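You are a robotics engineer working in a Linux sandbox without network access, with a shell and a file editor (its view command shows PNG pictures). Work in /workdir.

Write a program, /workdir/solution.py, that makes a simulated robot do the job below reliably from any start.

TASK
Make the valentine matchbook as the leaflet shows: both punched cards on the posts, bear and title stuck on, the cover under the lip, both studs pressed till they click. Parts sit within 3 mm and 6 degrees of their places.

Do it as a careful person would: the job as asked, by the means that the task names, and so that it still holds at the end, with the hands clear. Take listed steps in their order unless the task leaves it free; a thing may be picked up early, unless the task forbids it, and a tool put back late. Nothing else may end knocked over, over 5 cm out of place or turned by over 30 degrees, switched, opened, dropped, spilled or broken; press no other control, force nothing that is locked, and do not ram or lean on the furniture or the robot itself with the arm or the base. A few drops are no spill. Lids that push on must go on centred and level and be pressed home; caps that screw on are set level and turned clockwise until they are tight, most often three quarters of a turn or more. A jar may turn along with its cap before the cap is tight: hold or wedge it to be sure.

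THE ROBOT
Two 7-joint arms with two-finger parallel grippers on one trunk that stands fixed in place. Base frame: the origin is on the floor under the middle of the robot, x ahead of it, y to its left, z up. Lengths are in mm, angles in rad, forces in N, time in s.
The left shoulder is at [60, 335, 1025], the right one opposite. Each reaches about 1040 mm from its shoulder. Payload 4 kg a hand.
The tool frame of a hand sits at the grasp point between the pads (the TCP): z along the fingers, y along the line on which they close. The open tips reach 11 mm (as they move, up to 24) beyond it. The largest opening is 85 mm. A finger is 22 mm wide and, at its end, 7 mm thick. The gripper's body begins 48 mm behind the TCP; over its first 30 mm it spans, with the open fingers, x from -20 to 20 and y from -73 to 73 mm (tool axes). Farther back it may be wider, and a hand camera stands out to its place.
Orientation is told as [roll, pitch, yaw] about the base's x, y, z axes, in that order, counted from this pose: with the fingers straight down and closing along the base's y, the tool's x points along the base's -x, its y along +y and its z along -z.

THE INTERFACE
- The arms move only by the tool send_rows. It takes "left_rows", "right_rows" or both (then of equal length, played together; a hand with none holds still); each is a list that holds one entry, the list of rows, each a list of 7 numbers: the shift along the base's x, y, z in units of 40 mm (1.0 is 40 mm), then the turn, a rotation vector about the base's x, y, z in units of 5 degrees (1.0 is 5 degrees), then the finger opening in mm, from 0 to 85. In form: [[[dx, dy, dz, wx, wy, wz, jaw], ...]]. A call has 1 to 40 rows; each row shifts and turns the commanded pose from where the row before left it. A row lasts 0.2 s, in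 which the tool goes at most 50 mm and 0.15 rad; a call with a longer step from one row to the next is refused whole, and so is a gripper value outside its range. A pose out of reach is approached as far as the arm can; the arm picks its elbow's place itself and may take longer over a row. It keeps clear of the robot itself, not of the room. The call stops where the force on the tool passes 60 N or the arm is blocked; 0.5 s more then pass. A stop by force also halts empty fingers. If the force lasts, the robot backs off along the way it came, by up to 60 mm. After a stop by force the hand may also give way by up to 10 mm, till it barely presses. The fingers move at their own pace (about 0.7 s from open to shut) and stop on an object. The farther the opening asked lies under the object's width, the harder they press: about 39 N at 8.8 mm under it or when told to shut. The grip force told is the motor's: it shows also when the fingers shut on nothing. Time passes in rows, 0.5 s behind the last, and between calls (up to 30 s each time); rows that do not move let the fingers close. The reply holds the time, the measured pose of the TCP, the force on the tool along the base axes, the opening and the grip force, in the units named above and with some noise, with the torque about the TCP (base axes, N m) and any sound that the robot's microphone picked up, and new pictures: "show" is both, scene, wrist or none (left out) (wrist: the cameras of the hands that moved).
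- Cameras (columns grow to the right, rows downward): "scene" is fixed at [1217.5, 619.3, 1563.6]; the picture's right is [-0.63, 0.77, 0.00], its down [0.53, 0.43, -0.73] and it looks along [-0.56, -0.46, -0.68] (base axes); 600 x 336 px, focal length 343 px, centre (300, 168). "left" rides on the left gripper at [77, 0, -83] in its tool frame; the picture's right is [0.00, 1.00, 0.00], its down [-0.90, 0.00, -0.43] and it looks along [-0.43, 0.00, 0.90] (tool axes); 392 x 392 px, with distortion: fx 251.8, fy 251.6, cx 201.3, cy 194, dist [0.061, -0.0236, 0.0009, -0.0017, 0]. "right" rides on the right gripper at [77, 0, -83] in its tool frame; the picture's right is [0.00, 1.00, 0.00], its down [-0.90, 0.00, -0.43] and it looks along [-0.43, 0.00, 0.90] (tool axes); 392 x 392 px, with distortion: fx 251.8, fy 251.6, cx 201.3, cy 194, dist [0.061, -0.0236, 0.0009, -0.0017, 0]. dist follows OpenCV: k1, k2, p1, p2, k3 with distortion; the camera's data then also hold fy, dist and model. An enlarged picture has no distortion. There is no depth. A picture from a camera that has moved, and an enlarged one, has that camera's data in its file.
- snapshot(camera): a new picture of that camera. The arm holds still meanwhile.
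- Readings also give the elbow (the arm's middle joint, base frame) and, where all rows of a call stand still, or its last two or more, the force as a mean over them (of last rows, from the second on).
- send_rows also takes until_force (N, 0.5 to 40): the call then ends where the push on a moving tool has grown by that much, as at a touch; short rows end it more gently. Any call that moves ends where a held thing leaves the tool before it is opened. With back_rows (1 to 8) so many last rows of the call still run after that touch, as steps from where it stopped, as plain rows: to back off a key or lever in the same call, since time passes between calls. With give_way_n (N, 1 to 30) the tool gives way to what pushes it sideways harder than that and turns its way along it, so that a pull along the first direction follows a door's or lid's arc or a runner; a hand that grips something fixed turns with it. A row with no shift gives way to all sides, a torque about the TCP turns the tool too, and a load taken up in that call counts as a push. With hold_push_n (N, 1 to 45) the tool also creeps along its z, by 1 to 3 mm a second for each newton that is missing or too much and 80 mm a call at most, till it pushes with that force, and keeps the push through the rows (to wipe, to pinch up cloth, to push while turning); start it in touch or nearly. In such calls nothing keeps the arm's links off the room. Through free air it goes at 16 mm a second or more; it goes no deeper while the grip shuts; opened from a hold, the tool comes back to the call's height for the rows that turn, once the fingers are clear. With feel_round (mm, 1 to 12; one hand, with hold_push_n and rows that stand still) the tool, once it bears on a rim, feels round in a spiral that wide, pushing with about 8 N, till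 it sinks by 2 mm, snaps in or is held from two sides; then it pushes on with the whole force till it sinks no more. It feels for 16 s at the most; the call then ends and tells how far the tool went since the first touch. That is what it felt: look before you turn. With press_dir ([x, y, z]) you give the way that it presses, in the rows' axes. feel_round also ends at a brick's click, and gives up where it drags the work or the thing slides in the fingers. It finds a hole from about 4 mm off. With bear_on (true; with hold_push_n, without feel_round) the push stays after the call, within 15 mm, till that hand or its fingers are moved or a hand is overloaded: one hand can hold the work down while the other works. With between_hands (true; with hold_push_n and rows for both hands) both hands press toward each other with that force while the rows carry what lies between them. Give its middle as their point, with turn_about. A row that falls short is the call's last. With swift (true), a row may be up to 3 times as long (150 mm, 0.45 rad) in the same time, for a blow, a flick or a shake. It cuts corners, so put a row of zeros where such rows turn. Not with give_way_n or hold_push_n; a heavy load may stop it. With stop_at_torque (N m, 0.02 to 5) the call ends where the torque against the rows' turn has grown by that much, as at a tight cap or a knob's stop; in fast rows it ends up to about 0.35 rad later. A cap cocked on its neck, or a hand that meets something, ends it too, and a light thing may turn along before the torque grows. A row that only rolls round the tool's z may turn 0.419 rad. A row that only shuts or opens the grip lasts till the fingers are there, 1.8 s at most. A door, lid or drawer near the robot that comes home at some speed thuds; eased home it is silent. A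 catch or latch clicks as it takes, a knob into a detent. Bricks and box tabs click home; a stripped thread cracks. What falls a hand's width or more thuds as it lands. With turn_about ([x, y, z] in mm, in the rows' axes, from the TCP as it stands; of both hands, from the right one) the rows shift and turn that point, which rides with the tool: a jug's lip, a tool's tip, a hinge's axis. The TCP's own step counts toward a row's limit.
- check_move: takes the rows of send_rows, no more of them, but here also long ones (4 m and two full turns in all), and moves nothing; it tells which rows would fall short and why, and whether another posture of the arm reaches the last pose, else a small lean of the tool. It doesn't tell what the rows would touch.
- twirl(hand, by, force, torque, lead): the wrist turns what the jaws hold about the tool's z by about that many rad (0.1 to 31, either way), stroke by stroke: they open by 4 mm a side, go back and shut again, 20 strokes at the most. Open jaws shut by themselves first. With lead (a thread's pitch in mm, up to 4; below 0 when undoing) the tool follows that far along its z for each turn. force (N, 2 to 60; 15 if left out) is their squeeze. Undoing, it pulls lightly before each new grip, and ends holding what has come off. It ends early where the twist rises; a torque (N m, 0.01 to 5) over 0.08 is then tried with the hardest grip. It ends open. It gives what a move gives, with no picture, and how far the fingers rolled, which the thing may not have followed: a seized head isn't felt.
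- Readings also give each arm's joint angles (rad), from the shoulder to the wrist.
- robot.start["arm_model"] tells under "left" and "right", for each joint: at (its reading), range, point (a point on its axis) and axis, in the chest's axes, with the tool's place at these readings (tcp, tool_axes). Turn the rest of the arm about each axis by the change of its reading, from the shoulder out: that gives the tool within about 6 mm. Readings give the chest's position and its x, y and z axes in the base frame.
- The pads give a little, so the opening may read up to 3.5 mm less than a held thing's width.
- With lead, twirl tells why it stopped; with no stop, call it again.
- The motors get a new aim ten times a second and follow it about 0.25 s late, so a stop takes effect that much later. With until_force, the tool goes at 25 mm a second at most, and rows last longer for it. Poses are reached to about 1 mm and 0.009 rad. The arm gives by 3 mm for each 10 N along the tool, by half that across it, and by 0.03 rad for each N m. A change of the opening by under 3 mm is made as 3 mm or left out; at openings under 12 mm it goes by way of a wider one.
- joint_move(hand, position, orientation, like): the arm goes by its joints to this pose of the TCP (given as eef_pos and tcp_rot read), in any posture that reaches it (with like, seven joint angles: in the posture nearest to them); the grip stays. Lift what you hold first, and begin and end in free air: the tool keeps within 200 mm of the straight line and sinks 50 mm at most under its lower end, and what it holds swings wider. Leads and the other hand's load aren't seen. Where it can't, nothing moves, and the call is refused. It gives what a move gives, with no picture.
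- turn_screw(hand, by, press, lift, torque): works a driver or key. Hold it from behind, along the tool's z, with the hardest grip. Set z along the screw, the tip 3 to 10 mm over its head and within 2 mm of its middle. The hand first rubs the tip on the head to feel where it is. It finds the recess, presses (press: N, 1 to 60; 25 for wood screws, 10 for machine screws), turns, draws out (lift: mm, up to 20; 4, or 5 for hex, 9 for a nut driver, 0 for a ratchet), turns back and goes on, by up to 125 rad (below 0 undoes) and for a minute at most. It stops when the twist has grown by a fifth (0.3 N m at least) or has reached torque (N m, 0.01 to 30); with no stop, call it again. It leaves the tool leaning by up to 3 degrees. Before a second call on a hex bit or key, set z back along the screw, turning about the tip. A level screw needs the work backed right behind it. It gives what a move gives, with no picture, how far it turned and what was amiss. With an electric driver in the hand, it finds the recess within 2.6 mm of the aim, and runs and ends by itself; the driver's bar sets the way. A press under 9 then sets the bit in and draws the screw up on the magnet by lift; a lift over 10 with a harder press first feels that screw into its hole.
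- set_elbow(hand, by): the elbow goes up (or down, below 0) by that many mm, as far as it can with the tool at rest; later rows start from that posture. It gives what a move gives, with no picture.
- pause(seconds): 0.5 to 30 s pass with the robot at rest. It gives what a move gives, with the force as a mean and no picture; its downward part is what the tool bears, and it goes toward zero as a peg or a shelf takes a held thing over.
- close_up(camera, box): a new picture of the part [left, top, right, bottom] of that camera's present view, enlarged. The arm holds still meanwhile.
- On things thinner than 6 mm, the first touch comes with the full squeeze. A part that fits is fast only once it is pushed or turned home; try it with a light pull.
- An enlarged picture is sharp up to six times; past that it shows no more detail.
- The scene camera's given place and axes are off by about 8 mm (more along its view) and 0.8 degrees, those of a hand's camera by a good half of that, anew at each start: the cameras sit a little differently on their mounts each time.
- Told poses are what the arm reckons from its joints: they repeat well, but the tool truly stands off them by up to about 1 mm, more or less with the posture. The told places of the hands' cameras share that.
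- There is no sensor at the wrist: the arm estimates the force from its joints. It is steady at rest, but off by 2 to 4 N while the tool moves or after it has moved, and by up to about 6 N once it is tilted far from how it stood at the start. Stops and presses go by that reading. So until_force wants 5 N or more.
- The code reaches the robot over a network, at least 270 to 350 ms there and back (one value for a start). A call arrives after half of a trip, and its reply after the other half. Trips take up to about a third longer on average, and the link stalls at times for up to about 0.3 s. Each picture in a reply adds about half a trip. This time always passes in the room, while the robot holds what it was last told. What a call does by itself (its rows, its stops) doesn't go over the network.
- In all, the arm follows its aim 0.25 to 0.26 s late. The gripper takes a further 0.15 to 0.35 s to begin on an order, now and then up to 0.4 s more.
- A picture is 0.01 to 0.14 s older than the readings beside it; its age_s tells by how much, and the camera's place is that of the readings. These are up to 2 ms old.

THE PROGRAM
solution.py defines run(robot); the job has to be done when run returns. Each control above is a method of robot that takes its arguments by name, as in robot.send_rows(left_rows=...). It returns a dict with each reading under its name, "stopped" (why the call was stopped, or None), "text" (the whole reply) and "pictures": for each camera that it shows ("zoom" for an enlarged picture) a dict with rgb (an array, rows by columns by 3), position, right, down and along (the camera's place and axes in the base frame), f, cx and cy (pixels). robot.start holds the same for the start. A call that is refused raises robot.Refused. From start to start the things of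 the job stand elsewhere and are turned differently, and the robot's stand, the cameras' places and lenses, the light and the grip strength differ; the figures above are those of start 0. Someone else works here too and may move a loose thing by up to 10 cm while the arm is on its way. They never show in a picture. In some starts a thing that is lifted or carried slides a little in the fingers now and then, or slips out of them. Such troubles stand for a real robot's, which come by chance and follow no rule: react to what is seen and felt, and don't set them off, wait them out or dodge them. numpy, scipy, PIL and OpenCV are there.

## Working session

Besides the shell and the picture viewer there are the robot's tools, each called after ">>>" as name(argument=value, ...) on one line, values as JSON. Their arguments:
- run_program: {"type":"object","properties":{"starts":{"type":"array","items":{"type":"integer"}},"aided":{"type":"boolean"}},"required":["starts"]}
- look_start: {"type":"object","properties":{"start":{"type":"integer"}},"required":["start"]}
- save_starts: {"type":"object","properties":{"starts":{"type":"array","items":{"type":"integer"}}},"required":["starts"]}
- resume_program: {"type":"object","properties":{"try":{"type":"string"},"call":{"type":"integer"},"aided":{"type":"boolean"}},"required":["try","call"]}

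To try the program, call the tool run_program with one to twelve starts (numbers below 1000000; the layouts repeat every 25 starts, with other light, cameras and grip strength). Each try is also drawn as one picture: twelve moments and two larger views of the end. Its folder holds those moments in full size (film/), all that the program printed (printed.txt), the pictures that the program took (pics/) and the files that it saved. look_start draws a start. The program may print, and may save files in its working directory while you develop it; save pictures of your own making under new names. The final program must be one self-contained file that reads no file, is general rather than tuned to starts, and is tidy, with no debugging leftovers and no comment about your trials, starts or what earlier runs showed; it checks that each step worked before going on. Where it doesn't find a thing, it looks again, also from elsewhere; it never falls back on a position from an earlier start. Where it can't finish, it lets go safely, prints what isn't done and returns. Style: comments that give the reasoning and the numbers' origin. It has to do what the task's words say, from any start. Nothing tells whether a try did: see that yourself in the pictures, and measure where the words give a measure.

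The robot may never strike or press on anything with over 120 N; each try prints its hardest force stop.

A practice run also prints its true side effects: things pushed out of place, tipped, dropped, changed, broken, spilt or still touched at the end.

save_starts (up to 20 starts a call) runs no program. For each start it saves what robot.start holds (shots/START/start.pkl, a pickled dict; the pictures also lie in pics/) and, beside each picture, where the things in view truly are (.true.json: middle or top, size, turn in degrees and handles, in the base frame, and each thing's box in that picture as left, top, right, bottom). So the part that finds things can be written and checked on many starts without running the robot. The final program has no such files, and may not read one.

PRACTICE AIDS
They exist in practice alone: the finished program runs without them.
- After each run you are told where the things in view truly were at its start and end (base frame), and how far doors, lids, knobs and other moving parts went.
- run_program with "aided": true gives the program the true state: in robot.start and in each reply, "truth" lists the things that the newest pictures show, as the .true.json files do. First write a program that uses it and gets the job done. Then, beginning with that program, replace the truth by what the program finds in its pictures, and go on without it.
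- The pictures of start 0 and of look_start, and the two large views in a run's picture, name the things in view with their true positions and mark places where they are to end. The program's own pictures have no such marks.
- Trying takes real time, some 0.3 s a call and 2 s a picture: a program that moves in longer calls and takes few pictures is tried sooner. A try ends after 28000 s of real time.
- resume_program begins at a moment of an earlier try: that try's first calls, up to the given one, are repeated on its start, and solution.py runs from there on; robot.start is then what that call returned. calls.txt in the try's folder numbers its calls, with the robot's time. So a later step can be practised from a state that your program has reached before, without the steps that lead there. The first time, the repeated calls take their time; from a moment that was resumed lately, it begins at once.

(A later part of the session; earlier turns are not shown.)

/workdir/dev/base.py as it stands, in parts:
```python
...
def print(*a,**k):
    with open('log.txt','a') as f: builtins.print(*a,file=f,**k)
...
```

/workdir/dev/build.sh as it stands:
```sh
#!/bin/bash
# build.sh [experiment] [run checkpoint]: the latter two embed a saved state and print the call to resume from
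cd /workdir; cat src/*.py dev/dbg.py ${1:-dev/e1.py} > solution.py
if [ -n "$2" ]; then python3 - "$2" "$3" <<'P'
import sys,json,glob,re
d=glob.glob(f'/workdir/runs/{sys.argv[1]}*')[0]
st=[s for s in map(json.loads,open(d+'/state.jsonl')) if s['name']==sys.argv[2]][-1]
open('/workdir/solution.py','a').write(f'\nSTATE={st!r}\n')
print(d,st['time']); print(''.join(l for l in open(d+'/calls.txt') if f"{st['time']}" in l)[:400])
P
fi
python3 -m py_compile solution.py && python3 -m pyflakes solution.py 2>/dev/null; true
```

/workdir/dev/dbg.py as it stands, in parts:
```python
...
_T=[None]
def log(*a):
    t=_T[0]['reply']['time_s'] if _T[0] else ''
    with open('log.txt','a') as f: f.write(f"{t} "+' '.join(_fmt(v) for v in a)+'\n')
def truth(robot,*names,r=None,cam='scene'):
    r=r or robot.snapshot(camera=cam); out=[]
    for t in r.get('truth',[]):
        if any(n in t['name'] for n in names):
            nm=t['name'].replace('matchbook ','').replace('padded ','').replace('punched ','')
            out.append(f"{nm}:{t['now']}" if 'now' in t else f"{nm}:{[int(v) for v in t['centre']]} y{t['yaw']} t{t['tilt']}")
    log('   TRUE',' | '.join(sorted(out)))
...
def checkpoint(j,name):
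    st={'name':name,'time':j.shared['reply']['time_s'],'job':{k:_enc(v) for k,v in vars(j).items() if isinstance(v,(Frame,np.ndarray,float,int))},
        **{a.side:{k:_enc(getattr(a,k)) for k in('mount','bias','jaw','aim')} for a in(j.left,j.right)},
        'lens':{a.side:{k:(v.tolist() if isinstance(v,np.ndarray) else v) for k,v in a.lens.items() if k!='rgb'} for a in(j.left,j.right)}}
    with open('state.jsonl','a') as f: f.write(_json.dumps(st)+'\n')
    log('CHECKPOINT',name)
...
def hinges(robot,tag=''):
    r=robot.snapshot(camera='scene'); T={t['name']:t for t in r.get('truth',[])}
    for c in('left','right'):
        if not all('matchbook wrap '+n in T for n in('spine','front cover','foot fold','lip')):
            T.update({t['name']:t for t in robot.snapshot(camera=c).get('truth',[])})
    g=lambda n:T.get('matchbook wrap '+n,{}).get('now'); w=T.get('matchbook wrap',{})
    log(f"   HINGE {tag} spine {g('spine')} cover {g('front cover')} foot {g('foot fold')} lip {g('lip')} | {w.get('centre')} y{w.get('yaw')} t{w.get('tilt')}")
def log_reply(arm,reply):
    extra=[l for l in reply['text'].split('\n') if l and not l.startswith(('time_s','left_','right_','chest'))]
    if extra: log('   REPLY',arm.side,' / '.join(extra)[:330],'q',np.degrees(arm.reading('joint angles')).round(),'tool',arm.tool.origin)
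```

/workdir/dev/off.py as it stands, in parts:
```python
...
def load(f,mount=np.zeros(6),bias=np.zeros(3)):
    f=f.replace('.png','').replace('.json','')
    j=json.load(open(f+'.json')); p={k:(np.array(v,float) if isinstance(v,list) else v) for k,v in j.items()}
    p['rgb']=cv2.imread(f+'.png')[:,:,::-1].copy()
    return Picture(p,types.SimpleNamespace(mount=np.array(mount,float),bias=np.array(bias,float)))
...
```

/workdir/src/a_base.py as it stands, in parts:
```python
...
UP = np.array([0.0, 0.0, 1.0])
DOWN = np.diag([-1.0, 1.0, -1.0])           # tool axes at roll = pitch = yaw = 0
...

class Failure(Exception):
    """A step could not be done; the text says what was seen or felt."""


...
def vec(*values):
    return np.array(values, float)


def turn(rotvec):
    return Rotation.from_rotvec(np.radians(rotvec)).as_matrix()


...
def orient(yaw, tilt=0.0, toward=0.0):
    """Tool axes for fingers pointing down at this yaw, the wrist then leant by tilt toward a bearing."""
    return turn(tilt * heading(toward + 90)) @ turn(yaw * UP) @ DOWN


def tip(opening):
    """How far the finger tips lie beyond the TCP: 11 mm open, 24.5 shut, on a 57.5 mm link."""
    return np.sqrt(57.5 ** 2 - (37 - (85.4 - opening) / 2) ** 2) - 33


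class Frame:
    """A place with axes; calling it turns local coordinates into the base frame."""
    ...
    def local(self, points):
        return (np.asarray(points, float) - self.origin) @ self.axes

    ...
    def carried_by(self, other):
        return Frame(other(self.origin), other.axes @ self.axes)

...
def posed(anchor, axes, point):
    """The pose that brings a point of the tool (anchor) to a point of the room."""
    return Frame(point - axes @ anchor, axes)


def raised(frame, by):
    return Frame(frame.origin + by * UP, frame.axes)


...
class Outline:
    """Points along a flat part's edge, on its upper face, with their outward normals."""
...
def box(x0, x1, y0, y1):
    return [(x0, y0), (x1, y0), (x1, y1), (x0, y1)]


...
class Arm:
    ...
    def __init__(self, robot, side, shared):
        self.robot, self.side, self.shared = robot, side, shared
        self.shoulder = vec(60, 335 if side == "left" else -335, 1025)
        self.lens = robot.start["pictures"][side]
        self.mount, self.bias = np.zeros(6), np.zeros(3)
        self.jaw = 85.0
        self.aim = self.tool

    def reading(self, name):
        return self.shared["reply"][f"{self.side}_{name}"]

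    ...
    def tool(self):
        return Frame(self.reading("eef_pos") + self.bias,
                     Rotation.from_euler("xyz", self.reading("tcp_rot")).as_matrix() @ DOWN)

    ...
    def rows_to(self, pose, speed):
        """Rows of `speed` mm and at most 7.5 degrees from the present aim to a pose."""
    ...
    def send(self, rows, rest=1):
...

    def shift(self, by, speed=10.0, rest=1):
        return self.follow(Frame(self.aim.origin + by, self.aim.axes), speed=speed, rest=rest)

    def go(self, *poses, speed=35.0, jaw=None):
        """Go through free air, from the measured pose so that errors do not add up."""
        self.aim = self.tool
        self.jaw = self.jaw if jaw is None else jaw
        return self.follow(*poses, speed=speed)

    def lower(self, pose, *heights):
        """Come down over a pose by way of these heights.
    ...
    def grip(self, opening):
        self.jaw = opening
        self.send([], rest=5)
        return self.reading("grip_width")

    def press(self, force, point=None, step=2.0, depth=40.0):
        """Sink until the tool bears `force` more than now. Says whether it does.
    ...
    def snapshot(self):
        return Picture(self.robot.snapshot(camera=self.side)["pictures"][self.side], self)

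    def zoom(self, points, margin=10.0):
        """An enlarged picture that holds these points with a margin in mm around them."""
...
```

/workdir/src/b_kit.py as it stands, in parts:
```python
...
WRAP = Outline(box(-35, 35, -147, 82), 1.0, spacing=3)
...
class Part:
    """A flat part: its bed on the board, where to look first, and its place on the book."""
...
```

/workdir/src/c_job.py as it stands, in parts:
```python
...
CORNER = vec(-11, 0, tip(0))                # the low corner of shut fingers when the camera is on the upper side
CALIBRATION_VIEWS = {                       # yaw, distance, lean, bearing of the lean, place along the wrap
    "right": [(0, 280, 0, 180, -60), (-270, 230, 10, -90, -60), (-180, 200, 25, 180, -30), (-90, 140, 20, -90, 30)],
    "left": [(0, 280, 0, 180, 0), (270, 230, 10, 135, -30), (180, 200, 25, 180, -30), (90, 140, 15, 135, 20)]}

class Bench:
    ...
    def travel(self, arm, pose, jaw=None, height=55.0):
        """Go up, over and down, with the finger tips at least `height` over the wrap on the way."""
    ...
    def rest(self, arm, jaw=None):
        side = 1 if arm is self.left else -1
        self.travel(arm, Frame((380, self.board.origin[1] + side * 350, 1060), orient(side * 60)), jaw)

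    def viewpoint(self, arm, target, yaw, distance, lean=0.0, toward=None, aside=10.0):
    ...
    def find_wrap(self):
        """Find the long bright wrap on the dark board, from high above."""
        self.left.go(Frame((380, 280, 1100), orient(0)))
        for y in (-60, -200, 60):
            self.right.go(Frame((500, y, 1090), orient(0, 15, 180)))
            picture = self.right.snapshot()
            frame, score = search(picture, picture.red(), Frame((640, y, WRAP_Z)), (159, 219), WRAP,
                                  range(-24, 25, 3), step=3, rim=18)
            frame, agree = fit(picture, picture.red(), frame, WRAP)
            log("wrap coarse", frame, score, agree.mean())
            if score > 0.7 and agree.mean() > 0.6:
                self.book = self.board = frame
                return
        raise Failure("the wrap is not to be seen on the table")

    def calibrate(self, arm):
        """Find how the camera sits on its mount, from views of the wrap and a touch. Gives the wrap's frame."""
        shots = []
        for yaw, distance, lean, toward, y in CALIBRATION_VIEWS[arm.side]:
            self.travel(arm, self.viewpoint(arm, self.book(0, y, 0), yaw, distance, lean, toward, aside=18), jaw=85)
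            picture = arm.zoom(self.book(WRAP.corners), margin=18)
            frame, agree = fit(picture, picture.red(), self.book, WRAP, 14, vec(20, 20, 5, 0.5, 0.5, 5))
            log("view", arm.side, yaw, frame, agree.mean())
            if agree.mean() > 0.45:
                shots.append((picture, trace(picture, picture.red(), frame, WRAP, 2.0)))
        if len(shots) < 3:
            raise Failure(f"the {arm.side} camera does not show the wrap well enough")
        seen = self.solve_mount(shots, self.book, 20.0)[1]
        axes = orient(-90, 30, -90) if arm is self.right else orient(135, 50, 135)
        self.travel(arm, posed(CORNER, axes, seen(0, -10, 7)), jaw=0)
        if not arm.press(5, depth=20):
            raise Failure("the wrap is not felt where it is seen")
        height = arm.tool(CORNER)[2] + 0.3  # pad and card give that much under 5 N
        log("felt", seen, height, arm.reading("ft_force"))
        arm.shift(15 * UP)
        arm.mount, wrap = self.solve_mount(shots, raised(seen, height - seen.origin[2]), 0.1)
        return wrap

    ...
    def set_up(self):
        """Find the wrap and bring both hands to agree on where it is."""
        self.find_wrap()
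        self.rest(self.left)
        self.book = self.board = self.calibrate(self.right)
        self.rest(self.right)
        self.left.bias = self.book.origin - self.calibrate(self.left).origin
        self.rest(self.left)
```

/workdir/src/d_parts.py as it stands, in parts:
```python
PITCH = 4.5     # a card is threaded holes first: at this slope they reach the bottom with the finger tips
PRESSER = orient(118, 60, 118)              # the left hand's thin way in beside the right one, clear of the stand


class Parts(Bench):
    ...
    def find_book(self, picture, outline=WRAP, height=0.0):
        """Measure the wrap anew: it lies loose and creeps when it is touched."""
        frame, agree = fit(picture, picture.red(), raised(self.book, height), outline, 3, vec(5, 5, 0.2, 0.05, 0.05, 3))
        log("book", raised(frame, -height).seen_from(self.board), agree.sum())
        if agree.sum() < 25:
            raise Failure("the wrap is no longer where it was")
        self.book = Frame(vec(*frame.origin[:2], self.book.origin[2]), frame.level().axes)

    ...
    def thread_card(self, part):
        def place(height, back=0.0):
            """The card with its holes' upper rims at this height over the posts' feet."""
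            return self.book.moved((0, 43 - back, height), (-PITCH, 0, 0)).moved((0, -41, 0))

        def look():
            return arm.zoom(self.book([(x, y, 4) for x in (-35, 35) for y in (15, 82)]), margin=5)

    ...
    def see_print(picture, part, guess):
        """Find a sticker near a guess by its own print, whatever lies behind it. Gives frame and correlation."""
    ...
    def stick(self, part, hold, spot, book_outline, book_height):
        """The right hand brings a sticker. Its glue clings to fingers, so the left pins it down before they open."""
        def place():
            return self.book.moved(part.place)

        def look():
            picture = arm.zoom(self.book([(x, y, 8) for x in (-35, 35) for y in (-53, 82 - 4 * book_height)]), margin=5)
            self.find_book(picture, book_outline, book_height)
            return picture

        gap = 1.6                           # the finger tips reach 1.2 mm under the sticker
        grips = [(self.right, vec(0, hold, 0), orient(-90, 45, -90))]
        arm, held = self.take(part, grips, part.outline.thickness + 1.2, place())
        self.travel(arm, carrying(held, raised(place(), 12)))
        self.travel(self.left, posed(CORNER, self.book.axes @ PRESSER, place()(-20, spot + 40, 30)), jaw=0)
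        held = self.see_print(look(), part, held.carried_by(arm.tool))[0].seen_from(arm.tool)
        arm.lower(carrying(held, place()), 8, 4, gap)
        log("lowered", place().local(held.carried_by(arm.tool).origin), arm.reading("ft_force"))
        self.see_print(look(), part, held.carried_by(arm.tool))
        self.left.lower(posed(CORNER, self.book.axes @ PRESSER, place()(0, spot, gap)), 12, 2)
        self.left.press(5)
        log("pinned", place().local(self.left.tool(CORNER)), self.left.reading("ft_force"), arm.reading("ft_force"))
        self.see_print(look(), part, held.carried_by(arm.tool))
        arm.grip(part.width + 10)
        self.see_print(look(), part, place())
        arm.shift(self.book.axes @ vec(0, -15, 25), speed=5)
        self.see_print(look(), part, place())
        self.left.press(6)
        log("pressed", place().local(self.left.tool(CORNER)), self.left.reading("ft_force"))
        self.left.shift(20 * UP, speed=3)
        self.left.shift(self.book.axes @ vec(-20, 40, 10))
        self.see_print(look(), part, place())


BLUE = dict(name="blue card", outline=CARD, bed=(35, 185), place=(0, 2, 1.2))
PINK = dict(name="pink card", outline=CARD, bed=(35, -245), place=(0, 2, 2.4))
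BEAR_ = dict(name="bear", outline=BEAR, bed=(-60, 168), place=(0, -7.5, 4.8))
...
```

```bash
cd /workdir; cat runs/030*/log.txt | cut -c1-600
```

```text
95.7    REPLY left left joints allow a turn about the tool's z of: [5.061, -1.047] q [174.0, -67.0, 140.0, 45.0, 37.0, 77.0, -111.0] tool [724.22, 235.12, 812.04]
95.7 locate blue card <[34.37, 184.76, 1.74] y-2.26 t0.1> 0.80 1.00
97.8    REPLY left left joints allow a turn about the tool's z of: [5.061, -1.047] q [173.0, -68.0, 140.0, 47.0, 38.0, 74.0, -111.0] tool [722.32, 234.32, 793.54]
99.5    REPLY left left joints allow a turn about the tool's z of: [5.061, -1.047] q [173.0, -68.0, 140.0, 48.0, 38.0, 74.0, -111.0] tool [722.12, 234.12, 788.74]
101.0    REPLY left left joints allow a turn about the tool's z of: [5.061, -1.047] q [173.0, -68.0, 140.0, 49.0, 39.0, 73.0, -111.0] tool [722.02, 234.62, 786.24]
103.4    REPLY left left joints allow a turn about the tool's z of: [5.061, -1.047] q [173.0, -68.0, 140.0, 49.0, 39.0, 73.0, -111.0] tool [721.92, 234.52, 786.24]
103.4 gripped left [0.0, -20.0, 0.0] 58.00 18.40 [-0.18, 0.05, 0.13]
105.3    REPLY left left joints allow a turn about the tool's z of: [5.061, -1.047] q [173.0, -67.0, 140.0, 47.0, 38.0, 75.0, -111.0] tool [722.12, 234.42, 810.94]
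105.3 [173.0, -67.0, 140.0, 47.0, 38.0, 75.0, -111.0] [443.8, 358.0, 1195.0]
107.9    REPLY left left hand out of reach, approached as far as the arm can: row 6 (row 6: joint 1 at its end (1 is at the shoulder); short by 19.0 mm and 0.0 rad) / left joints allow a turn about the tool's z of: [5.236, -0.698] q [175.0, -77.0, 96.0, 45.0, 75.0, 93.0, -129.0] tool [703.02, 132.52, 847.04]
107.9 [14.98, 79.42, 16.02] [175.0, -77.0, 96.0, 45.0, 75.0, 93.0, -129.0] [469.1, 349.9, 1123.1]
109.2    REPLY left left hand out of reach, approached as far as the arm can: row 2 (row 2: joint 1 at its end (1 is at the shoulder); short by 19.0 mm and 0.0 rad) / left joints allow a turn about the tool's z of: [5.236, -0.698] q [175.0, -77.0, 96.0, 47.0, 75.0, 92.0, -131.0] tool [699.22, 125.32, 847.74]
109.2 [11.18, 72.22, 46.72] [175.0, -77.0, 96.0, 47.0, 75.0, 92.0, -131.0] [467.9, 351.1, 1124.1]
```

```bash
cd /workdir; python3 - <<'E'
import pickle,numpy as np
for s in range(20):
    r=pickle.load(open(f'shots/{s}/start.pkl','rb'))
    print(s,np.round(r['left_eef_pos']),np.degrees(r['left_joint angles']).round(),np.round(r['right_eef_pos']),np.degrees(r['right_joint angles']).round(),np.round(r['left_tcp_rot'],1),np.round(r['chest position']))
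E
```

```text
0 [ 428.  167. 1106.] [ -5.  16. -39.  81.  10.  87. 147.] [ 401. -225. 1101.] [-38.  17. -73.  88.  17.  86. 145.] [0. 0. 0.] [  -0.    0. 1025.]
1 [ 552.  371. 1001.] [  21.   31.   43.   81.  -21.   77. -157.] [ 436. -145. 1071.] [ -2.  19. -39.  83.  12.  82. 142.] [ 0. -0. -0.] [   0.   -0. 1025.]
2 [ 435.  149. 1068.] [ -2.  19. -39.  84.  12.  81. 143.] [ 507. -196. 1038.] [-17.  32. -57.  79.  27.  83. 140.] [0. 0. 0.] [  -0.   -0. 1025.]
3 [ 462.  285. 1048.] [-39.  28. -71.  89.  27.  82. 147.] [ 531. -115. 1015.] [  7.  33. -31.  71.  17.  80. 143.] [-0. -0.  0.] [   0.    0. 1025.]
4 [ 507.  195. 1016.] [-13.  31. -49.  82.  24.  78. 143.] [ 407. -214. 1107.] [-35.  20. -74.  86.  19.  89. 141.] [0. 0. 0.] [   0.    0. 1025.]
5 [ 510.  187. 1028.] [-11.  31. -48.  79.  23.  80. 143.] [ 487. -242. 1069.] [-28.  31. -68.  80.  29.  88. 142.] [ 0.  0. -0.] [  -0.   -0. 1025.]
6 [ 482.  252. 1083.] [-33.  35. -79.  79.  34.  93. 138.] [ 332. -546. 1084.] [ -33.    5.    7.   94.   -1.   81. -141.] [ 0. -0.  0.] [  -0.    0. 1025.]
7 [ 504.  202. 1005.] [-15.  31. -51.  84.  24.  76. 143.] [ 512. -184. 1004.] [-11.  32. -48.  82.  24.  77. 142.] [0. 0. 0.] [   0.   -0. 1025.]
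8 [ 457.  294. 1040.] [131. -40.  87.  94.  40.  89. 134.] [ 454.  -72. 1080.] [ 23.  23. -16.  72.   6.  86. 142.] [-0. -0.  0.] [  -0.   -0. 1025.]
9 [ 512.  181. 1017.] [ -6.  30. -40.  80.  19.  78. 146.] [ 429. -167. 1084.] [-14.  20. -53.  84.  16.  84. 140.] [-0.  0.  0.] [  -0.    0. 1025.]
10 [ 509.  366. 1003.] [  23.   24.   41.   89.  -16.   73. -160.] [ 528. -125. 1010.] [  4.  33. -34.  73.  19.  79. 142.] [-0. -0.  0.] [   0.   -0. 1025.]
11 [ 488.  237. 1013.] [ -7.  22. -27.  88.  10.  72. 158.] [ 494. -226. 1056.] [-23.  30. -60.  80.  25.  84. 144.] [0. 0. 0.] [   0.    0. 1025.]
12 [ 424.  177. 1084.] [ -9.  16. -42.  85.  10.  83. 147.] [ 449. -103. 1074.] [ 14.  21. -24.  77.   8.  84. 142.] [-0.  0.  0.] [   0.    0. 1025.]
13 [ 416.  195. 1089.] [ -4.  12. -31.  87.   6.  83. 153.] [ 438. -141. 1068.] [ -2.  20. -40.  83.  13.  82. 141.] [0. 0. 0.] [   0.    0. 1025.]
14 [ 433.  154. 1080.] [ -3.  18. -38.  83.  11.  83. 144.] [ 470. -274. 1016.] [-39.  38. -80.  92.  37.  83. 136.] [ 0.  0. -0.] [   0.    0. 1025.]
15 [ 481.  394. 1005.] [  38.   32.   74.   94.  -31.   78. -139.] [ 447. -108. 1099.] [ 15.  20. -22.  74.   7.  88. 144.] [0. 0. 0.] [  -0.    0. 1025.]
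16 [ 483.  249. 1039.] [-23.  25. -52.  86.  20.  79. 151.] [ 501. -211. 1021.] [-21.  34. -62.  83.  30.  81. 139.] [ 0. -0. -0.] [   0.   -0. 1025.]
17 [ 485.  245. 1070.] [-30.  33. -74.  80.  32.  89. 139.] [ 493. -229. 1023.] [-18.  27. -49.  85.  21.  77. 148.] [0. 0. 0.] [   0.   -0. 1025.]
18 [ 469.  275. 1024.] [-37.  31. -71.  91.  30.  79. 143.] [ 450.  -95. 1053.] [ 20.  21. -17.  80.   6.  80. 144.] [ 0. -0.  0.] [   0.    0. 1025.]
19 [ 494.  309. 1091.] [135. -38.  92.  80.  39.  97. 143.] [ 529. -122. 1005.] [  2.  35. -39.  74.  21.  79. 140.] [ 0. -0.  0.] [  -0.    0. 1025.]
```

```bash
cd /workdir; python3 - <<'E'
s=open('src/a_base.py').read()
s=s.replace('''    def shift(self, by''','''    def play(self, steps, speed):
        """Follow (pose, opening) pairs."""
        rows = []
        for pose, self.jaw in steps:
            rows += self.rows_to(pose, speed)
        return self.send(rows, rest=2)

    def unwind(self):
        """Take up the rest pose with the elbow out and every joint far from its ends."""
        angles = Rotation.from_matrix(self.home.axes @ DOWN).as_euler("xyz")
        self.shared["reply"] = self.robot.joint_move(hand=self.side, position=self.home.origin.tolist(),
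                                                     orientation=angles.tolist(), like=np.radians(POSTURE).tolist())
        log("unwound", self.side, np.degrees(self.reading("joint angles")).round(), self.reading("elbow"))
        self.aim = self.tool

    def shift(self, by''')
s=s.replace('''        self.shoulder = vec(60, 335 if side == "left" else -335, 1025)
''','''        sign = 1 if side == "left" else -1
        self.shoulder = vec(60, sign * 335, 1025)
        self.home = Frame((480, sign * 420, 1100), orient(sign * 90))     # higher than anything on the table
''')
s=s.replace('''

class Failure''','''POSTURE = (-40, 25, -45, 80, 20, 85, 100)   # joint angles at rest; the right arm's are counted as a mirror image


class Failure''',1).replace('allows\nPOSTURE','allows\nPOSTURE')
open('src/a_base.py','w').write(s)
s=open('src/c_job.py').read()
s=s.replace('''        side = 1 if arm is self.left else -1
        self.travel(arm, Frame((380, self.board.origin[1] + side * 350, 1060), orient(side * 60)), jaw)
''','''        self.travel(arm, arm.home, jaw)
        log("rest", arm.side, np.degrees(arm.reading("joint angles")).round())
''')
s=s.replace('''        self.left.go(Frame((380, 280, 1100), orient(0)))
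''','')
s=s.replace('''self.right.go(Frame((500, y, 1090), orient(0, 15, 180)))''','''self.right.go(Frame((560, y, 1090), orient(-20, 10, 180)))''')
s=s.replace('''        self.find_wrap()
        self.rest(self.left)
''','''        for arm in (self.left, self.right):
            arm.go(raised(arm.tool, arm.home.origin[2] - arm.tool.origin[2]))
            arm.unwind()
        self.find_wrap()
''')
s=s.replace("else orient(135, 50, 135)","else PRESSER")
s=s.replace('''CALIBRATION_VIEWS = {''','''PRESSER = orient(118, 60, 118)              # the left hand's thin way in beside the right one, clear of the stand
CALIBRATION_VIEWS = {''')
s=s.replace('"right": [(0, 280','"right": [(-10, 280').replace('"left": [(0, 280','"left": [(10, 280')
open('src/c_job.py','w').write(s)
s=open('src/d_parts.py').read()
s=s.replace('''PRESSER = orient(118, 60, 118)              # the left hand's thin way in beside the right one, clear of the stand
''','')
s=s.replace('''        self.see_print(look(), part, held.carried_by(arm.tool))
        self.left.lower''','''        self.left.lower''').replace('''        self.see_print(look(), part, held.carried_by(arm.tool))
        arm.grip(part.width + 10)
        self.see_print(look(), part, place())
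''','''        arm.grip(part.width + 10)
''').replace('''speed=5)
        self.see_print(look(), part, place())
''','''speed=5)
''')
open('src/d_parts.py','w').write(s)
s=open('dev/dbg.py').read()
s=s.replace("('time_s','left_','right_','chest')","('time_s','left_','right_','chest','left joints allow','right joints allow')")
s=s.replace("    if extra: log(","    q=np.degrees(arm.reading('joint angles')); lim=np.array([175,126,175,145,175,117,175])\n    if (np.abs(q)>lim-8).any() or q[3]<12: extra.append('NEAR LIMIT')\n    if extra: log(")
open('dev/dbg.py','w').write(s)
E
cat > src/e_folds.py <<'E'


LIP_END = Outline(box(-35, 35, 50, 82), 1.0)


class Flap:
    """A narrow strip and a panel that hinge on one end of the back, and the hand that folds them.

    Pushing on the panel bends the inner crease alone, and card springs back. So each crease is first
    overbent by itself: the inner one by pushing, the outer one by pinching the panel and swinging it.
    """

    def __init__(self, book, arm, side, strip, x, edge):
        self.book, self.arm, self.side, self.strip, self.x, self.edge = book, arm, side, strip, x, edge

    def step(self, inner, outer, along, roll, pitch, opening, off=0.5, outside=0.0):
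        """Pose and opening that put the outer finger's tip `along` the panel, `off` its outer face.

        inner and outer are the creases' angles; the wrist leans outward by roll, toward the robot by pitch.
        """
        a, c = np.radians(inner), np.radians(inner + outer)
        out = 52 + self.strip * np.cos(a) + along * np.cos(c) + off * np.sin(c)
        up = -0.5 + self.strip * np.sin(a) + along * np.sin(c) - off * np.cos(c)
        axes = self.book.axes @ turn(vec(-self.side * roll, 0, 0)) @ orient(180, pitch, 180)
        anchor = vec(self.edge, -self.side * (opening / 2 + outside), tip(opening))
        return posed(anchor, axes, self.book(self.x, self.side * out, up)), opening

    def play(self, steps, speed):
        if self.arm.play([self.step(*step) for step in steps], speed):
            raise Failure(f"the {self.arm.side} hand was stopped while folding")
        hinges(self.arm.robot, str(steps[-1][:2]))


class Folds(Parts):
    def fold_cover(self):
        left, right = self.left, self.right
        cover = Flap(self.book, right, -1, 7, 0, 0)
        hold = posed(CORNER, self.book.axes @ PRESSER, self.book(0, 46, 2.4))
        self.travel(left, raised(hold, 15), jaw=0, height=25)
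        left.lower(hold, 8, 2)
        if not left.press(6, depth=16):
            raise Failure("the left hand does not get a hold on the book")
        start = cover.step(0, 0, 93, 45, 0, 30, 3.7)[0]
        self.travel(right, raised(start, 30), jaw=30)
        self.find_book(right.zoom(self.book(WRAP.corners)))
        cover.book = self.book
        right.lower(cover.step(0, 0, 93, 45, 0, 30, 3.7)[0], 6, 0)
        cover.play([(0, 0, 85, 45, 0, 30, 4)], 3)
        cover.play([(3, 3, 84.5, 45, 0, 30, 4), (8, 7, 83, 45, 0, 30, 3), (17, 13, 78, 45, 0, 30, 2)]
                   + [(inner, 10, 75, 45, 0, 30) for inner in (35, 50, 65, 80, 95, 108, 118)], 8)
        cover.play([(105, 7, 75, 40, 5, 30), (95, 7, 75, 30, 10, 30), (85, 5, 75, 15, 20, 30), (77, 3, 75, 10, 30, 30)], 8)
        cover.play([(77, 3, 75, 10, 30, opening) for opening in (20, 10, 0, 0, 0)], 3)
        cover.play([(inner, 80 - inner, 75, 10, 30, 0) for inner in (60, 40, 20, 0)], 2)
        cover.play([(0, outer, 75, 90 - outer, 30, 0) for outer in (88, 94)], 8)
        cover.play([(inner, 94 - inner, 75, -4, 30, 0) for inner in (20, 35, 50)], 2)
        cover.play([(50, 44, 75, -4, 30, opening) for opening in (10, 20, 30)], 3)
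        cover.play([(56, 56, 72, 5, 20, 30), (62, 62, 68, 25, 10, 30), (70, 70, 65, 45, 0, 30)], 8)
        cover.play([(72, 72, 65, 45, 0, opening) for opening in (20, 10, 0)], 3)
        cover.play([(78, 78, 65, 45, 0, 0, 3)], 8)
        left.shift(8 * UP, speed=3, rest=0)
        left.shift(self.book.axes @ vec(-20, 30, 30), speed=10)
        cover.play([(85, 85, 65, 45, 0, 0, 4), (90, 90, 62, 45, 0, 0, 7)], 5)
        if not right.press(10, depth=24):
            raise Failure("the right hand does not get the cover down")
        log("cover held", self.book.local(right.tool(0, 7, tip(0))), right.reading("ft_force"))
        hinges(right.robot, "cover down")

    def fold_lip(self, over=(118, 85)):
        left = self.left
        lip = Flap(self.book, left, 1, 8, -22, -11)
        self.travel(left, raised(lip.step(0, 0, 32, 40, 30, 30, 4)[0], 25), jaw=30, height=35)
        self.find_book(left.zoom(self.book(LIP_END.corners), margin=15), LIP_END)
        lip.book = self.book
        left.lower(lip.step(0, 0, 28, 40, 30, 30, 4)[0], 8, 3, 0)
        lip.play([(0, 0, 18.5, 40, 30, 30, 4.3)], 3)
        lip.play([(3, 3, 18, 40, 30, 30, 3.5), (10, 8, 17, 40, 30, 30, 2.5), (22, 12, 15, 40, 30, 30, 1.5)]
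                 + [(inner, 8, 13, 40, 30, 30) for inner in (42, 57, 72, 87, 102, over[0])], 3)
        lip.play([(95, 7, 13, 30, 30, 30), (85, 5, 12, 20, 30, 30), (77, 3, 11, 10, 30, 30)], 3)
        lip.play([(77, 3, 11, 10, 30, opening) for opening in (20, 10, 0, 0, 0)], 3)
        lip.play([(inner, 80 - inner, 11, 10, 30, 0) for inner in (60, 40, 20, 0)] + [(0, over[1], 11, 90 - over[1], 30, 0)], 2)
        lip.play([(inner, over[1] - inner, 11, 90 - over[1], 30, 0) for inner in (20, 35, 50)], 2)
        lip.play([(50, over[1] - 50, 11, 90 - over[1], 30, opening) for opening in (10, 20, 30)], 3)
        lip.play([(56, 56, 12, 10, 30, 30), (62, 62, 13, 25, 30, 30), (70, 70, 13, 40, 30, 30)], 3)
        lip.play([(70, 70, 13, 40, 30, opening) for opening in (20, 10, 0, 0, 0)], 3)
        lip.play([(78, 78, 10, 40, 30, 0, 0.5, 7)], 3)
        lip.play([(85, 85, 9, 40, 30, 0, 0.5, 7)], 1)
        if not left.press(4, depth=14):
            raise Failure("the left hand does not get the lip down")
        log("lip held", self.book.local(left.tool(-11, -7, tip(0))), left.reading("ft_force"))
        hinges(left.robot, "lip down")
E
cat > dev/e1.py <<'E'
def run(robot):
    j=Folds(robot); _T[0]=j.shared
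    j.set_up(); checkpoint(j,'setup')
    arm=j.thread_card(Part(**BLUE))
    if arm is j.left: j.rest(arm)
    arm=j.thread_card(Part(**PINK))
    checkpoint(j,'pink')
    j.stick(Part(**BEAR_),-8,17,WRAP,0); truth(robot,'punched','bear',cam='right')
    checkpoint(j,'bear')
    j.fold_cover(); checkpoint(j,'cover')
    j.right.snapshot(); j.left.snapshot()
    j.fold_lip(); checkpoint(j,'lip')
    j.right.shift(vec(0,-10,25),speed=5); hinges(robot,'let go')
    j.travel(j.right,posed(vec(0,0,tip(14)),orient(-90,36,-90),j.book(18,30,35)),jaw=14,height=30)
    j.right.zoom(j.book(18,43,8),15); j.right.zoom(j.book(0,0,8),60); j.left.zoom(j.book(18,43,8),15)
E
dev/build.sh; sed -n 15,24p src/a_base.py
```

```text
UP = np.array([0.0, 0.0, 1.0])
DOWN = np.diag([-1.0, 1.0, -1.0])           # tool axes at roll = pitch = yaw = 0
CAMERA = np.array([77.0, 0.0, -83.0])       # the hand camera's place in the tool frame
WRIST, REACH = 309.0, 722.0                 # arm model: wrist behind the TCP; shoulder to wrist is 731 at most
YAW_RANGE = {"left": (-35.0, 305.0), "right": (-305.0, 25.0)}   # what the last joint allows
POSTURE = (-40, 25, -45, 80, 20, 85, 100)   # joint angles at rest; the right arm's are counted as a mirror image


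class Failure(Exception):
    """A step could not be done; the text says what was seen or felt."""
```

>>> run_program(starts=[19,1,6], aided=true)

```text
start 19: the program crashed; ended at 355 s after 178 calls; force stops 0; side effects: mb book lip is still touched; mb book cover is still touched; picture: runs/031_start19/film.png
truly, at the start (base frame, mm): blue punched card middle [725.0, 255.0, 771.0], turned 178.0 degrees; pink punched card middle [725.0, -175.0, 771.0], turned -178.0 degrees; padded bear sticker middle [630.0, 238.0, 771.0], turned 180.0 degrees; padded title sticker middle [630.0, -195.0, 771.0], turned 180.0 degrees; red press stud middle [671.0, -92.0, 766.0], turned -107.0 degrees; red press stud middle [632.0, -2.0, 766.0], turned 155.0 degrees; matchbook wrap front cover middle [690.0, -33.0, 768.0], turned to -0.0 degrees (shut 90.0, open 0.0); matchbook wrap spine middle [690.0, 14.0, 768.0], turned to -0.0 degrees (shut 90.0, open 0.0); grey project board middle [685.0, 40.0, 760.0], turned -90.0 degrees; matchbook wrap middle [690.0, 70.0, 768.0], turned 180.0 degrees; matchbook wrap foot fold middle [690.0, 126.0, 768.0], turned to 0.0 degrees (shut 90.0, open 0.0); matchbook wrap lip middle [690.0, 141.0, 768.0], turned to 0.0 degrees (shut 90.0, open 0.0); matchbook leaflet middle [671.0, 596.0, 883.0], turned -86.0 degrees; floral card scrap middle [886.0, -104.0, 756.0], turned -92.0 degrees
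truly, at the end (base frame, mm): blue punched card middle [691.0, 72.0, 770.0], turned -179.0 degrees; pink punched card middle [692.0, 72.0, 771.0], turned -179.0 degrees; padded title sticker middle [631.0, -195.0, 771.0], turned 180.0 degrees; red press stud middle [647.0, -94.0, 766.0], turned -61.0 degrees; red press stud middle [633.0, -2.0, 766.0], turned 155.0 degrees; matchbook wrap front cover middle [692.0, 64.0, 774.0], turned to 73.8 degrees (shut 90.0, open 0.0); matchbook wrap middle [692.0, 69.0, 768.0], turned -180.0 degrees; matchbook wrap lip middle [691.0, 116.0, 783.0], turned to 77.7 degrees (shut 90.0, open 0.0); matchbook wrap foot fold middle [691.0, 123.0, 772.0], turned to 65.4 degrees (shut 90.0, open 0.0); grey project board middle [686.0, 40.0, 760.0], turned -90.0 degrees; matchbook wrap spine middle [692.0, 18.0, 772.0], turned to 106.9 degrees (shut 90.0, open 0.0); floral card scrap middle [886.0, -104.0, 756.0], turned -92.0 degrees; decorated library card middle [968.0, -28.0, 765.0], turned -68.0 degrees; black craft mat middle [999.0, -1.0, 753.0], turned -90.0 degrees; scoring board middle [1020.0, 13.0, 762.0], turned -89.0 degrees; black jar lid middle [1013.0, 158.0, 769.0], turned -89.0 degrees
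truly, parts that move: matchbook wrap front cover turns from 90 (shut) to 0 (open) degrees: -0 at the start, -0.1 to 82.7 on the way, 73.8 at the end; matchbook wrap spine turns from 90 (shut) to 0 (open) degrees: -0 at the start, -0 to 118.5 on the way, 106.9 at the end; matchbook wrap foot fold turns from 90 (shut) to 0 (open) degrees: 0 at the start, -0.6 to 111.7 on the way, 65.4 at the end; matchbook wrap lip turns from 90 (shut) to 0 (open) degrees: 0 at the start, 0 to 84.1 on the way, 77.7 at the end
Traceback (most recent call last):
  File "solution.py", line 898, in run
    j.fold_lip(); checkpoint(j,'lip')
    ~~~~~~~~~~^^
  File "solution.py", line 827, in fold_lip
    lip.play([(70, 70, 13, 40, 30, opening) for opening in (20, 10, 0, 0, 0)], 3)
    ~~~~~~~~^^^^^^^^^^^^^^^^^^^^^^^^^^^^^^^^^^^^^^^^^^^^^^^^^^^^^^^^^^^^^^^^^^^^^
  File "solution.py", line 773, in play
    raise Failure(f"the {self.arm.side} hand was stopped while folding")
<run_path>.Failure: the left hand was stopped while folding

start 1: the program crashed; ended at 396 s after 204 calls; force stops 0; side effects: mb book lip is still touched; mb book cover is still touched; picture: runs/031_start1/film.png
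truly, at the start (base frame, mm): blue punched card middle [675.0, 155.0, 771.0], turned 178.0 degrees; pink punched card middle [675.0, -275.0, 771.0], turned -178.0 degrees; padded bear sticker middle [580.0, 138.0, 771.0], turned 180.0 degrees; padded title sticker middle [580.0, -295.0, 771.0], turned 180.0 degrees; red press stud middle [588.0, 52.0, 766.0], turned -38.0 degrees; red press stud middle [722.0, -56.0, 766.0], turned 81.0 degrees; matchbook leaflet middle [633.0, 479.0, 883.0], turned -95.0 degrees; matchbook wrap front cover middle [640.0, -133.0, 768.0], turned to -0.0 degrees (shut 90.0, open 0.0); matchbook wrap spine middle [640.0, -86.0, 768.0], turned to -0.0 degrees (shut 90.0, open 0.0); cream library card middle [832.0, 415.0, 750.0], turned -93.0 degrees; pink library card middle [835.0, 335.0, 750.0], turned -86.0 degrees; matchbook wrap middle [640.0, -30.0, 768.0], turned 180.0 degrees; grey project board middle [635.0, -60.0, 760.0], turned -90.0 degrees; blue library card middle [835.0, 495.0, 750.0], turned -88.0 degrees; matchbook wrap foot fold middle [640.0, 26.0, 768.0], turned to 0.0 degrees (shut 90.0, open 0.0); matchbook wrap lip middle [640.0, 41.0, 768.0], turned to 0.0 degrees (shut 90.0, open 0.0)
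truly, at the end (base frame, mm): blue punched card middle [640.0, -28.0, 770.0], turned 180.0 degrees; pink punched card middle [640.0, -28.0, 771.0], turned 180.0 degrees; padded title sticker middle [581.0, -295.0, 771.0], turned 180.0 degrees; red press stud middle [589.0, 52.0, 766.0], turned -38.0 degrees; red press stud middle [723.0, -56.0, 766.0], turned 81.0 degrees; matchbook wrap front cover middle [640.0, -36.0, 775.0], turned to 76.4 degrees (shut 90.0, open 0.0); matchbook wrap middle [640.0, -30.0, 768.0], turned -180.0 degrees; matchbook wrap lip middle [640.0, 17.0, 781.0], turned to 96.0 degrees (shut 90.0, open 0.0); matchbook wrap foot fold middle [640.0, 24.0, 772.0], turned to 54.3 degrees (shut 90.0, open 0.0); grey project board middle [636.0, -60.0, 760.0], turned -90.0 degrees; matchbook wrap spine middle [640.0, -81.0, 772.0], turned to 104.3 degrees (shut 90.0, open 0.0); floral card scrap middle [836.0, -204.0, 756.0], turned -92.0 degrees; decorated library card middle [918.0, -128.0, 765.0], turned -68.0 degrees; black craft mat middle [949.0, -101.0, 753.0], turned -90.0 degrees; envelope cutout middle [913.0, 135.0, 757.0], turned -90.0 degrees; black jar lid middle [963.0, 58.0, 769.0], turned -89.0 degrees
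truly, parts that move: matchbook wrap front cover turns from 90 (shut) to 0 (open) degrees: -0 at the start, -2.8 to 83.5 on the way, 76.4 at the end; matchbook wrap spine turns from 90 (shut) to 0 (open) degrees: -0 at the start, -0 to 119.8 on the way, 104.3 at the end; matchbook wrap foot fold turns from 90 (shut) to 0 (open) degrees: 0 at the start, 0 to 112.8 on the way, 54.3 at the end; matchbook wrap lip turns from 90 (shut) to 0 (open) degrees: 0 at the start, 0 to 122 on the way, 96 at the end
Traceback (most recent call last):
  File "solution.py", line 898, in run
    j.fold_lip(); checkpoint(j,'lip')
    ~~~~~~~~~~^^
  File "solution.py", line 828, in fold_lip
    lip.play([(78, 78, 10, 40, 30, 0, 0.5, 7)], 3)
    ~~~~~~~~^^^^^^^^^^^^^^^^^^^^^^^^^^^^^^^^^^^^^^
  File "solution.py", line 773, in play
    raise Failure(f"the {self.arm.side} hand was stopped while folding")
<run_path>.Failure: the left hand was stopped while folding

start 6: the program ran to its end; ended at 396 s after 202 calls; force stops 0; side effects: mb book lip is still touched; picture: runs/031_start6/film.png
truly, at the start (base frame, mm): blue punched card middle [725.0, 155.0, 771.0], turned 178.0 degrees; pink punched card middle [725.0, -275.0, 771.0], turned -178.0 degrees; padded bear sticker middle [630.0, 139.0, 771.0], turned -180.0 degrees; padded title sticker middle [630.0, -295.0, 771.0], turned -180.0 degrees; red press stud middle [783.0, -214.0, 766.0], turned 63.0 degrees; matchbook leaflet middle [686.0, 461.0, 883.0], turned -83.0 degrees; matchbook wrap lip middle [690.0, 41.0, 768.0], turned to 0.0 degrees (shut 90.0, open 0.0); matchbook wrap foot fold middle [690.0, 26.0, 768.0], turned to 0.0 degrees (shut 90.0, open 0.0)
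truly, at the end (base frame, mm): blue punched card middle [692.0, -29.0, 770.0], turned 179.0 degrees; pink punched card middle [692.0, -29.0, 771.0], turned 179.0 degrees; padded title sticker middle [631.0, -295.0, 771.0], turned 180.0 degrees; red press stud middle [755.0, -8.0, 766.0], turned -18.0 degrees; red press stud middle [784.0, -214.0, 766.0], turned 63.0 degrees; matchbook wrap foot fold middle [693.0, 22.0, 772.0], turned to 86.8 degrees (shut 90.0, open 0.0); matchbook wrap lip middle [693.0, 11.0, 776.0], turned to 95.1 degrees (shut 90.0, open 0.0); matchbook wrap front cover middle [693.0, -39.0, 775.0], turned to 99.4 degrees (shut 90.0, open 0.0); matchbook wrap middle [693.0, -30.0, 768.0], turned 180.0 degrees; grey project board middle [686.0, -60.0, 760.0], turned -90.0 degrees; matchbook wrap spine middle [692.0, -83.0, 772.0], turned to 80.8 degrees (shut 90.0, open 0.0); floral card scrap middle [886.0, -203.0, 756.0], turned -92.0 degrees; decorated library card middle [968.0, -128.0, 765.0], turned -68.0 degrees; black craft mat middle [999.0, -100.0, 753.0], turned -90.0 degrees; black jar lid middle [1013.0, 58.0, 769.0], turned -89.0 degrees; scoring board middle [1020.0, -87.0, 762.0], turned -89.0 degrees
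truly, parts that move: matchbook wrap lip turns from 90 (shut) to 0 (open) degrees: 0 at the start, 0 to 95.2 on the way, 95.1 at the end; matchbook wrap foot fold turns from 90 (shut) to 0 (open) degrees: 0 at the start, 0 to 115.7 on the way, 86.8 at the end; matchbook wrap spine turns from 90 (shut) to 0 (open) degrees: -0 at the start, -0 to 119.3 on the way, 80.8 at the end; matchbook wrap front cover turns from 90 (shut) to 0 (open) degrees: -0 at the start, -0 to 99.4 on the way, 99.4 at the end
```

```bash
cd /workdir; for s in 19 1 6; do echo == $s; grep -E 'unwound|rest |REPLY|holes|TRUE|held|HINGE' runs/031_start$s/log.txt | cut -c1-200 | sed 's/ | .*t[0N].*//' ; done
```

```text
== 19
9.8 unwound left [-39.0, 20.0, -39.0, 77.0, 13.0, 88.0, 91.0] [166.0, 422.8, 1421.0]
15.2 unwound right [-39.0, 20.0, -39.0, 77.0, 12.0, 87.0, 91.0] [163.9, -421.0, 1421.9]
59.8 rest right [-54.0, 31.0, -74.0, 76.0, 30.0, 93.0, 74.0]
104.2 rest left [-52.0, 30.0, -70.0, 76.0, 28.0, 93.0, 76.0]
137.6 holes [0.27, 42.68, 4.48]
151.4 rest left [-53.0, 30.0, -70.0, 76.0, 28.0, 93.0, 77.0]
180.1 holes [0.28, 42.82, 4.19]
237.3    TRUE bear sticker:[690, 62, 773] y179.0 t0
258.9    HINGE (0, 0) spine 0.3 cover -0.1 foot 0.2 lip -0.0
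266.1    HINGE (118, 10) spine 118.5 cover 8.8 foot 0.2 lip -0.0
270.0    HINGE (77, 3) spine 77.1 cover 2.4 foot 0.2 lip -0.0
273.4    HINGE (77, 3) spine 76.8 cover 2.7 foot 0.3 lip -0.0
276.8    HINGE (0, 80) spine 15.4 cover 63.7 foot 0.3 lip -0.0
279.5    HINGE (0, 94) spine 10.6 cover 82.7 foot 0.3 lip -0.0
282.1    HINGE (50, 44) spine 44.4 cover 49.7 foot 0.3 lip -0.0
285.1    HINGE (50, 44) spine 49.5 cover 44.9 foot 0.3 lip -0.0
288.9    HINGE (70, 70) spine 76.9 cover 63.5 foot 0.3 lip -0.0
292.1    HINGE (72, 72) spine 79.8 cover 64.6 foot 0.3 lip -0.0
294.4    HINGE (78, 78) spine 86.2 cover 68.6 foot 0.3 lip -0.0
300.9    HINGE (90, 90) spine 98.4 cover 79.0 foot 0.3 lip -0.0
312.7 cover held [0.15, 5.25, 4.12] [-3.1, -5.2, 10.4]
312.7    HINGE cover down spine 103.5 cover 77.5 foot 0.3 lip -0.0
325.3    HINGE (0, 0) spine 105.9 cover 75.1 foot 0.3 lip -0.0
331.2    HINGE (118, 8) spine 106.3 cover 74.7 foot 111.6 lip 9.3
334.2    HINGE (77, 3) spine 106.5 cover 74.5 foot 76.2 lip 2.1
337.6    HINGE (77, 3) spine 106.7 cover 74.3 foot 72.5 lip 7.2
341.4    HINGE (0, 85) spine 106.8 cover 74.1 foot -0.5 lip 84.1
344.5    HINGE (50, 35) spine 107.0 cover 74.0 foot 39.8 lip 45.2
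347.5    HINGE (50, 35) spine 107.1 cover 73.8 foot 39.8 lip 47.1
351.3    HINGE (70, 70) spine 107.3 cover 73.7 foot 71.0 lip 70.0
355.0    REPLY left stopped in row 10 (left hand): the held thing left the tool; the commanded pose is now the measured one q [-25.0, 62.0, -47.0, 104.0, -7.0, -8.0, 6.0] tool [665.37, 131.99, 803.55]
== 1
15.1 unwound left [-38.0, 20.0, -39.0, 76.0, 13.0, 88.0, 90.0] [167.0, 423.9, 1421.0]
20.1 unwound right [-39.0, 20.0, -39.0, 77.0, 12.0, 87.0, 91.0] [165.9, -424.0, 1421.0]
63.7 rest right [-51.0, 28.0, -66.0, 76.0, 26.0, 92.0, 79.0]
109.0 rest left [-54.0, 32.0, -75.0, 76.0, 30.0, 94.0, 74.0]
142.4 holes [0.05, 42.83, 4.65]
156.2 rest left [-54.0, 30.0, -72.0, 77.0, 29.0, 92.0, 75.0]
184.9 holes [-0.14, 43.27, 7.74]
201.7 holes [-0.15, 43.38, 7.47]
218.4 holes [0.06, 43.01, 4.38]
274.2    TRUE bear sticker:[639, -37, 773] y180.0 t0
297.9    HINGE (0, 0) spine 0.5 cover 0.3 foot 0.6 lip -0.0
305.1    HINGE (118, 10) spine 119.7 cover 8.9 foot 0.6 lip -0.0
308.9    HINGE (77, 3) spine 79.0 cover 2.4 foot 0.6 lip -0.0
312.4    HINGE (77, 3) spine 83.5 cover -2.8 foot 0.6 lip -0.0
315.8    HINGE (0, 80) spine 13.0 cover 67.4 foot 0.6 lip -0.0
318.4    HINGE (0, 94) spine 11.4 cover 83.5 foot 0.6 lip -0.0
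321.0    HINGE (50, 44) spine 54.8 cover 39.9 foot 0.6 lip -0.0
324.0    HINGE (50, 44) spine 49.8 cover 46.4 foot 0.6 lip -0.0
327.8    HINGE (70, 70) spine 76.6 cover 65.0 foot 0.6 lip -0.0
331.1    HINGE (72, 72) spine 79.2 cover 66.0 foot 0.6 lip -0.0
333.3    HINGE (78, 78) spine 86.1 cover 69.9 foot 0.6 lip -0.0
339.8    HINGE (90, 90) spine 97.1 cover 79.9 foot 0.6 lip -0.0
351.5 cover held [0.42, 5.41, 4.17] [-1.7, -2.5, 12.0]
351.5    HINGE cover down spine 101.9 cover 79.2 foot 0.6 lip -0.0
364.1    HINGE (0, 0) spine 102.9 cover 78.2 foot 0.6 lip -0.0
369.9    HINGE (118, 8) spine 103.4 cover 77.7 foot 112.8 lip 7.9
372.9    HINGE (77, 3) spine 103.7 cover 77.4 foot 74.3 lip 2.0
376.3    HINGE (77, 3) spine 104.0 cover 77.1 foot 70.1 lip 9.4
380.1    HINGE (0, 85) spine 104.3 cover 76.8 foot 1.0 lip 82.7
383.2    HINGE (50, 35) spine 104.5 cover 76.6 foot 38.3 lip 45.8
386.2    HINGE (50, 35) spine 104.6 cover 76.5 foot 41.0 lip 45.0
389.6    HINGE (70, 70) spine 104.8 cover 76.3 foot 71.7 lip 61.9
393.0    HINGE (70, 70) spine 104.9 cover 76.2 foot 11.0 lip 122.0
395.3    REPLY left stopped in row 3 (left hand): the held thing left the tool; the commanded pose is now the measured one q [-9.0, 58.0, -41.0, 111.0, -4.0, -21.0, -10.0] tool [616.2, 29.83, 805.41]
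== 6
4.6 unwound left [-39.0, 21.0, -41.0, 76.0, 13.0, 88.0, 90.0] [167.0, 426.0, 1419.9]
18.6 unwound right [-39.0, 20.0, -40.0, 77.0, 13.0, 87.0, 90.0] [166.1, -423.9, 1420.9]
61.3 rest right [-53.0, 31.0, -72.0, 76.0, 29.0, 93.0, 76.0]
105.0 rest left [-53.0, 31.0, -73.0, 76.0, 30.0, 93.0, 75.0]
139.8 holes [0.54, 43.19, 6.18]
156.5 holes [0.32, 42.65, 4.65]
170.4 rest left [-52.0, 30.0, -70.0, 76.0, 28.0, 93.0, 77.0]
199.8 holes [0.08, 43.06, 4.14]
256.3    TRUE bear sticker:[690, -38, 773] y179.0 t0
280.3    HINGE (0, 0) spine 0.6 cover 0.5 foot 0.2 lip -0.0
287.6    HINGE (118, 10) spine 119.1 cover 8.8 foot 0.2 lip -0.0
291.4    HINGE (77, 3) spine 78.7 cover 2.4 foot 0.2 lip -0.0
294.9    HINGE (77, 3) spine 78.9 cover 1.2 foot 0.2 lip -0.0
298.5    HINGE (0, 80) spine 4.5 cover 75.6 foot 0.2 lip -0.0
301.1    HINGE (0, 94) spine 0.1 cover 94.1 foot 0.2 lip -0.0
303.8    HINGE (50, 44) spine 38.2 cover 56.7 foot 0.2 lip -0.0
306.9    HINGE (50, 44) spine 41.3 cover 54.0 foot 0.2 lip -0.0
310.9    HINGE (70, 70) spine 67.2 cover 74.3 foot 0.2 lip -0.0
314.2    HINGE (72, 72) spine 69.4 cover 75.3 foot 0.2 lip -0.0
316.4    HINGE (78, 78) spine 76.0 cover 79.4 foot 0.2 lip -0.0
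323.1    HINGE (90, 90) spine 87.4 cover 90.2 foot 0.2 lip -0.0
335.2 cover held [-0.28, 5.37, 3.92] [-5.4, -1.0, 11.7]
335.2    HINGE cover down spine 89.8 cover 91.4 foot 0.2 lip -0.0
347.9    HINGE (0, 0) spine 90.4 cover 90.8 foot 0.2 lip -0.0
353.8    HINGE (118, 8) spine 90.6 cover 90.6 foot 115.7 lip 6.3
356.9    HINGE (77, 3) spine 90.7 cover 90.5 foot 76.4 lip 1.9
360.4    HINGE (77, 3) spine 90.8 cover 90.4 foot 69.2 lip 10.9
364.4    HINGE (0, 85) spine 90.9 cover 90.3 foot 1.3 lip 82.6
367.4    HINGE (50, 35) spine 91.0 cover 90.2 foot 39.0 lip 45.9
370.5    HINGE (50, 35) spine 91.0 cover 90.2 foot 40.3 lip 45.0
374.5    HINGE (70, 70) spine 91.1 cover 90.1 foot 71.0 lip 67.1
377.9    HINGE (70, 70) spine 91.1 cover 90.1 foot 71.0 lip 70.6
380.2    HINGE (78, 78) spine 91.2 cover 90.1 foot 88.9 lip 63.9
382.7    HINGE (85, 85) spine 91.2 cover 90.0 foot 90.0 lip 76.9
387.2 lip held [-21.69, 43.46, 5.78] [-2.5, 1.7, 2.4]
387.2    HINGE lip down spine 91.2 cover 90.0 foot 86.8 lip 95.2
390.1    HINGE let go spine 80.8 cover 99.4 foot 86.8 lip 95.0
```

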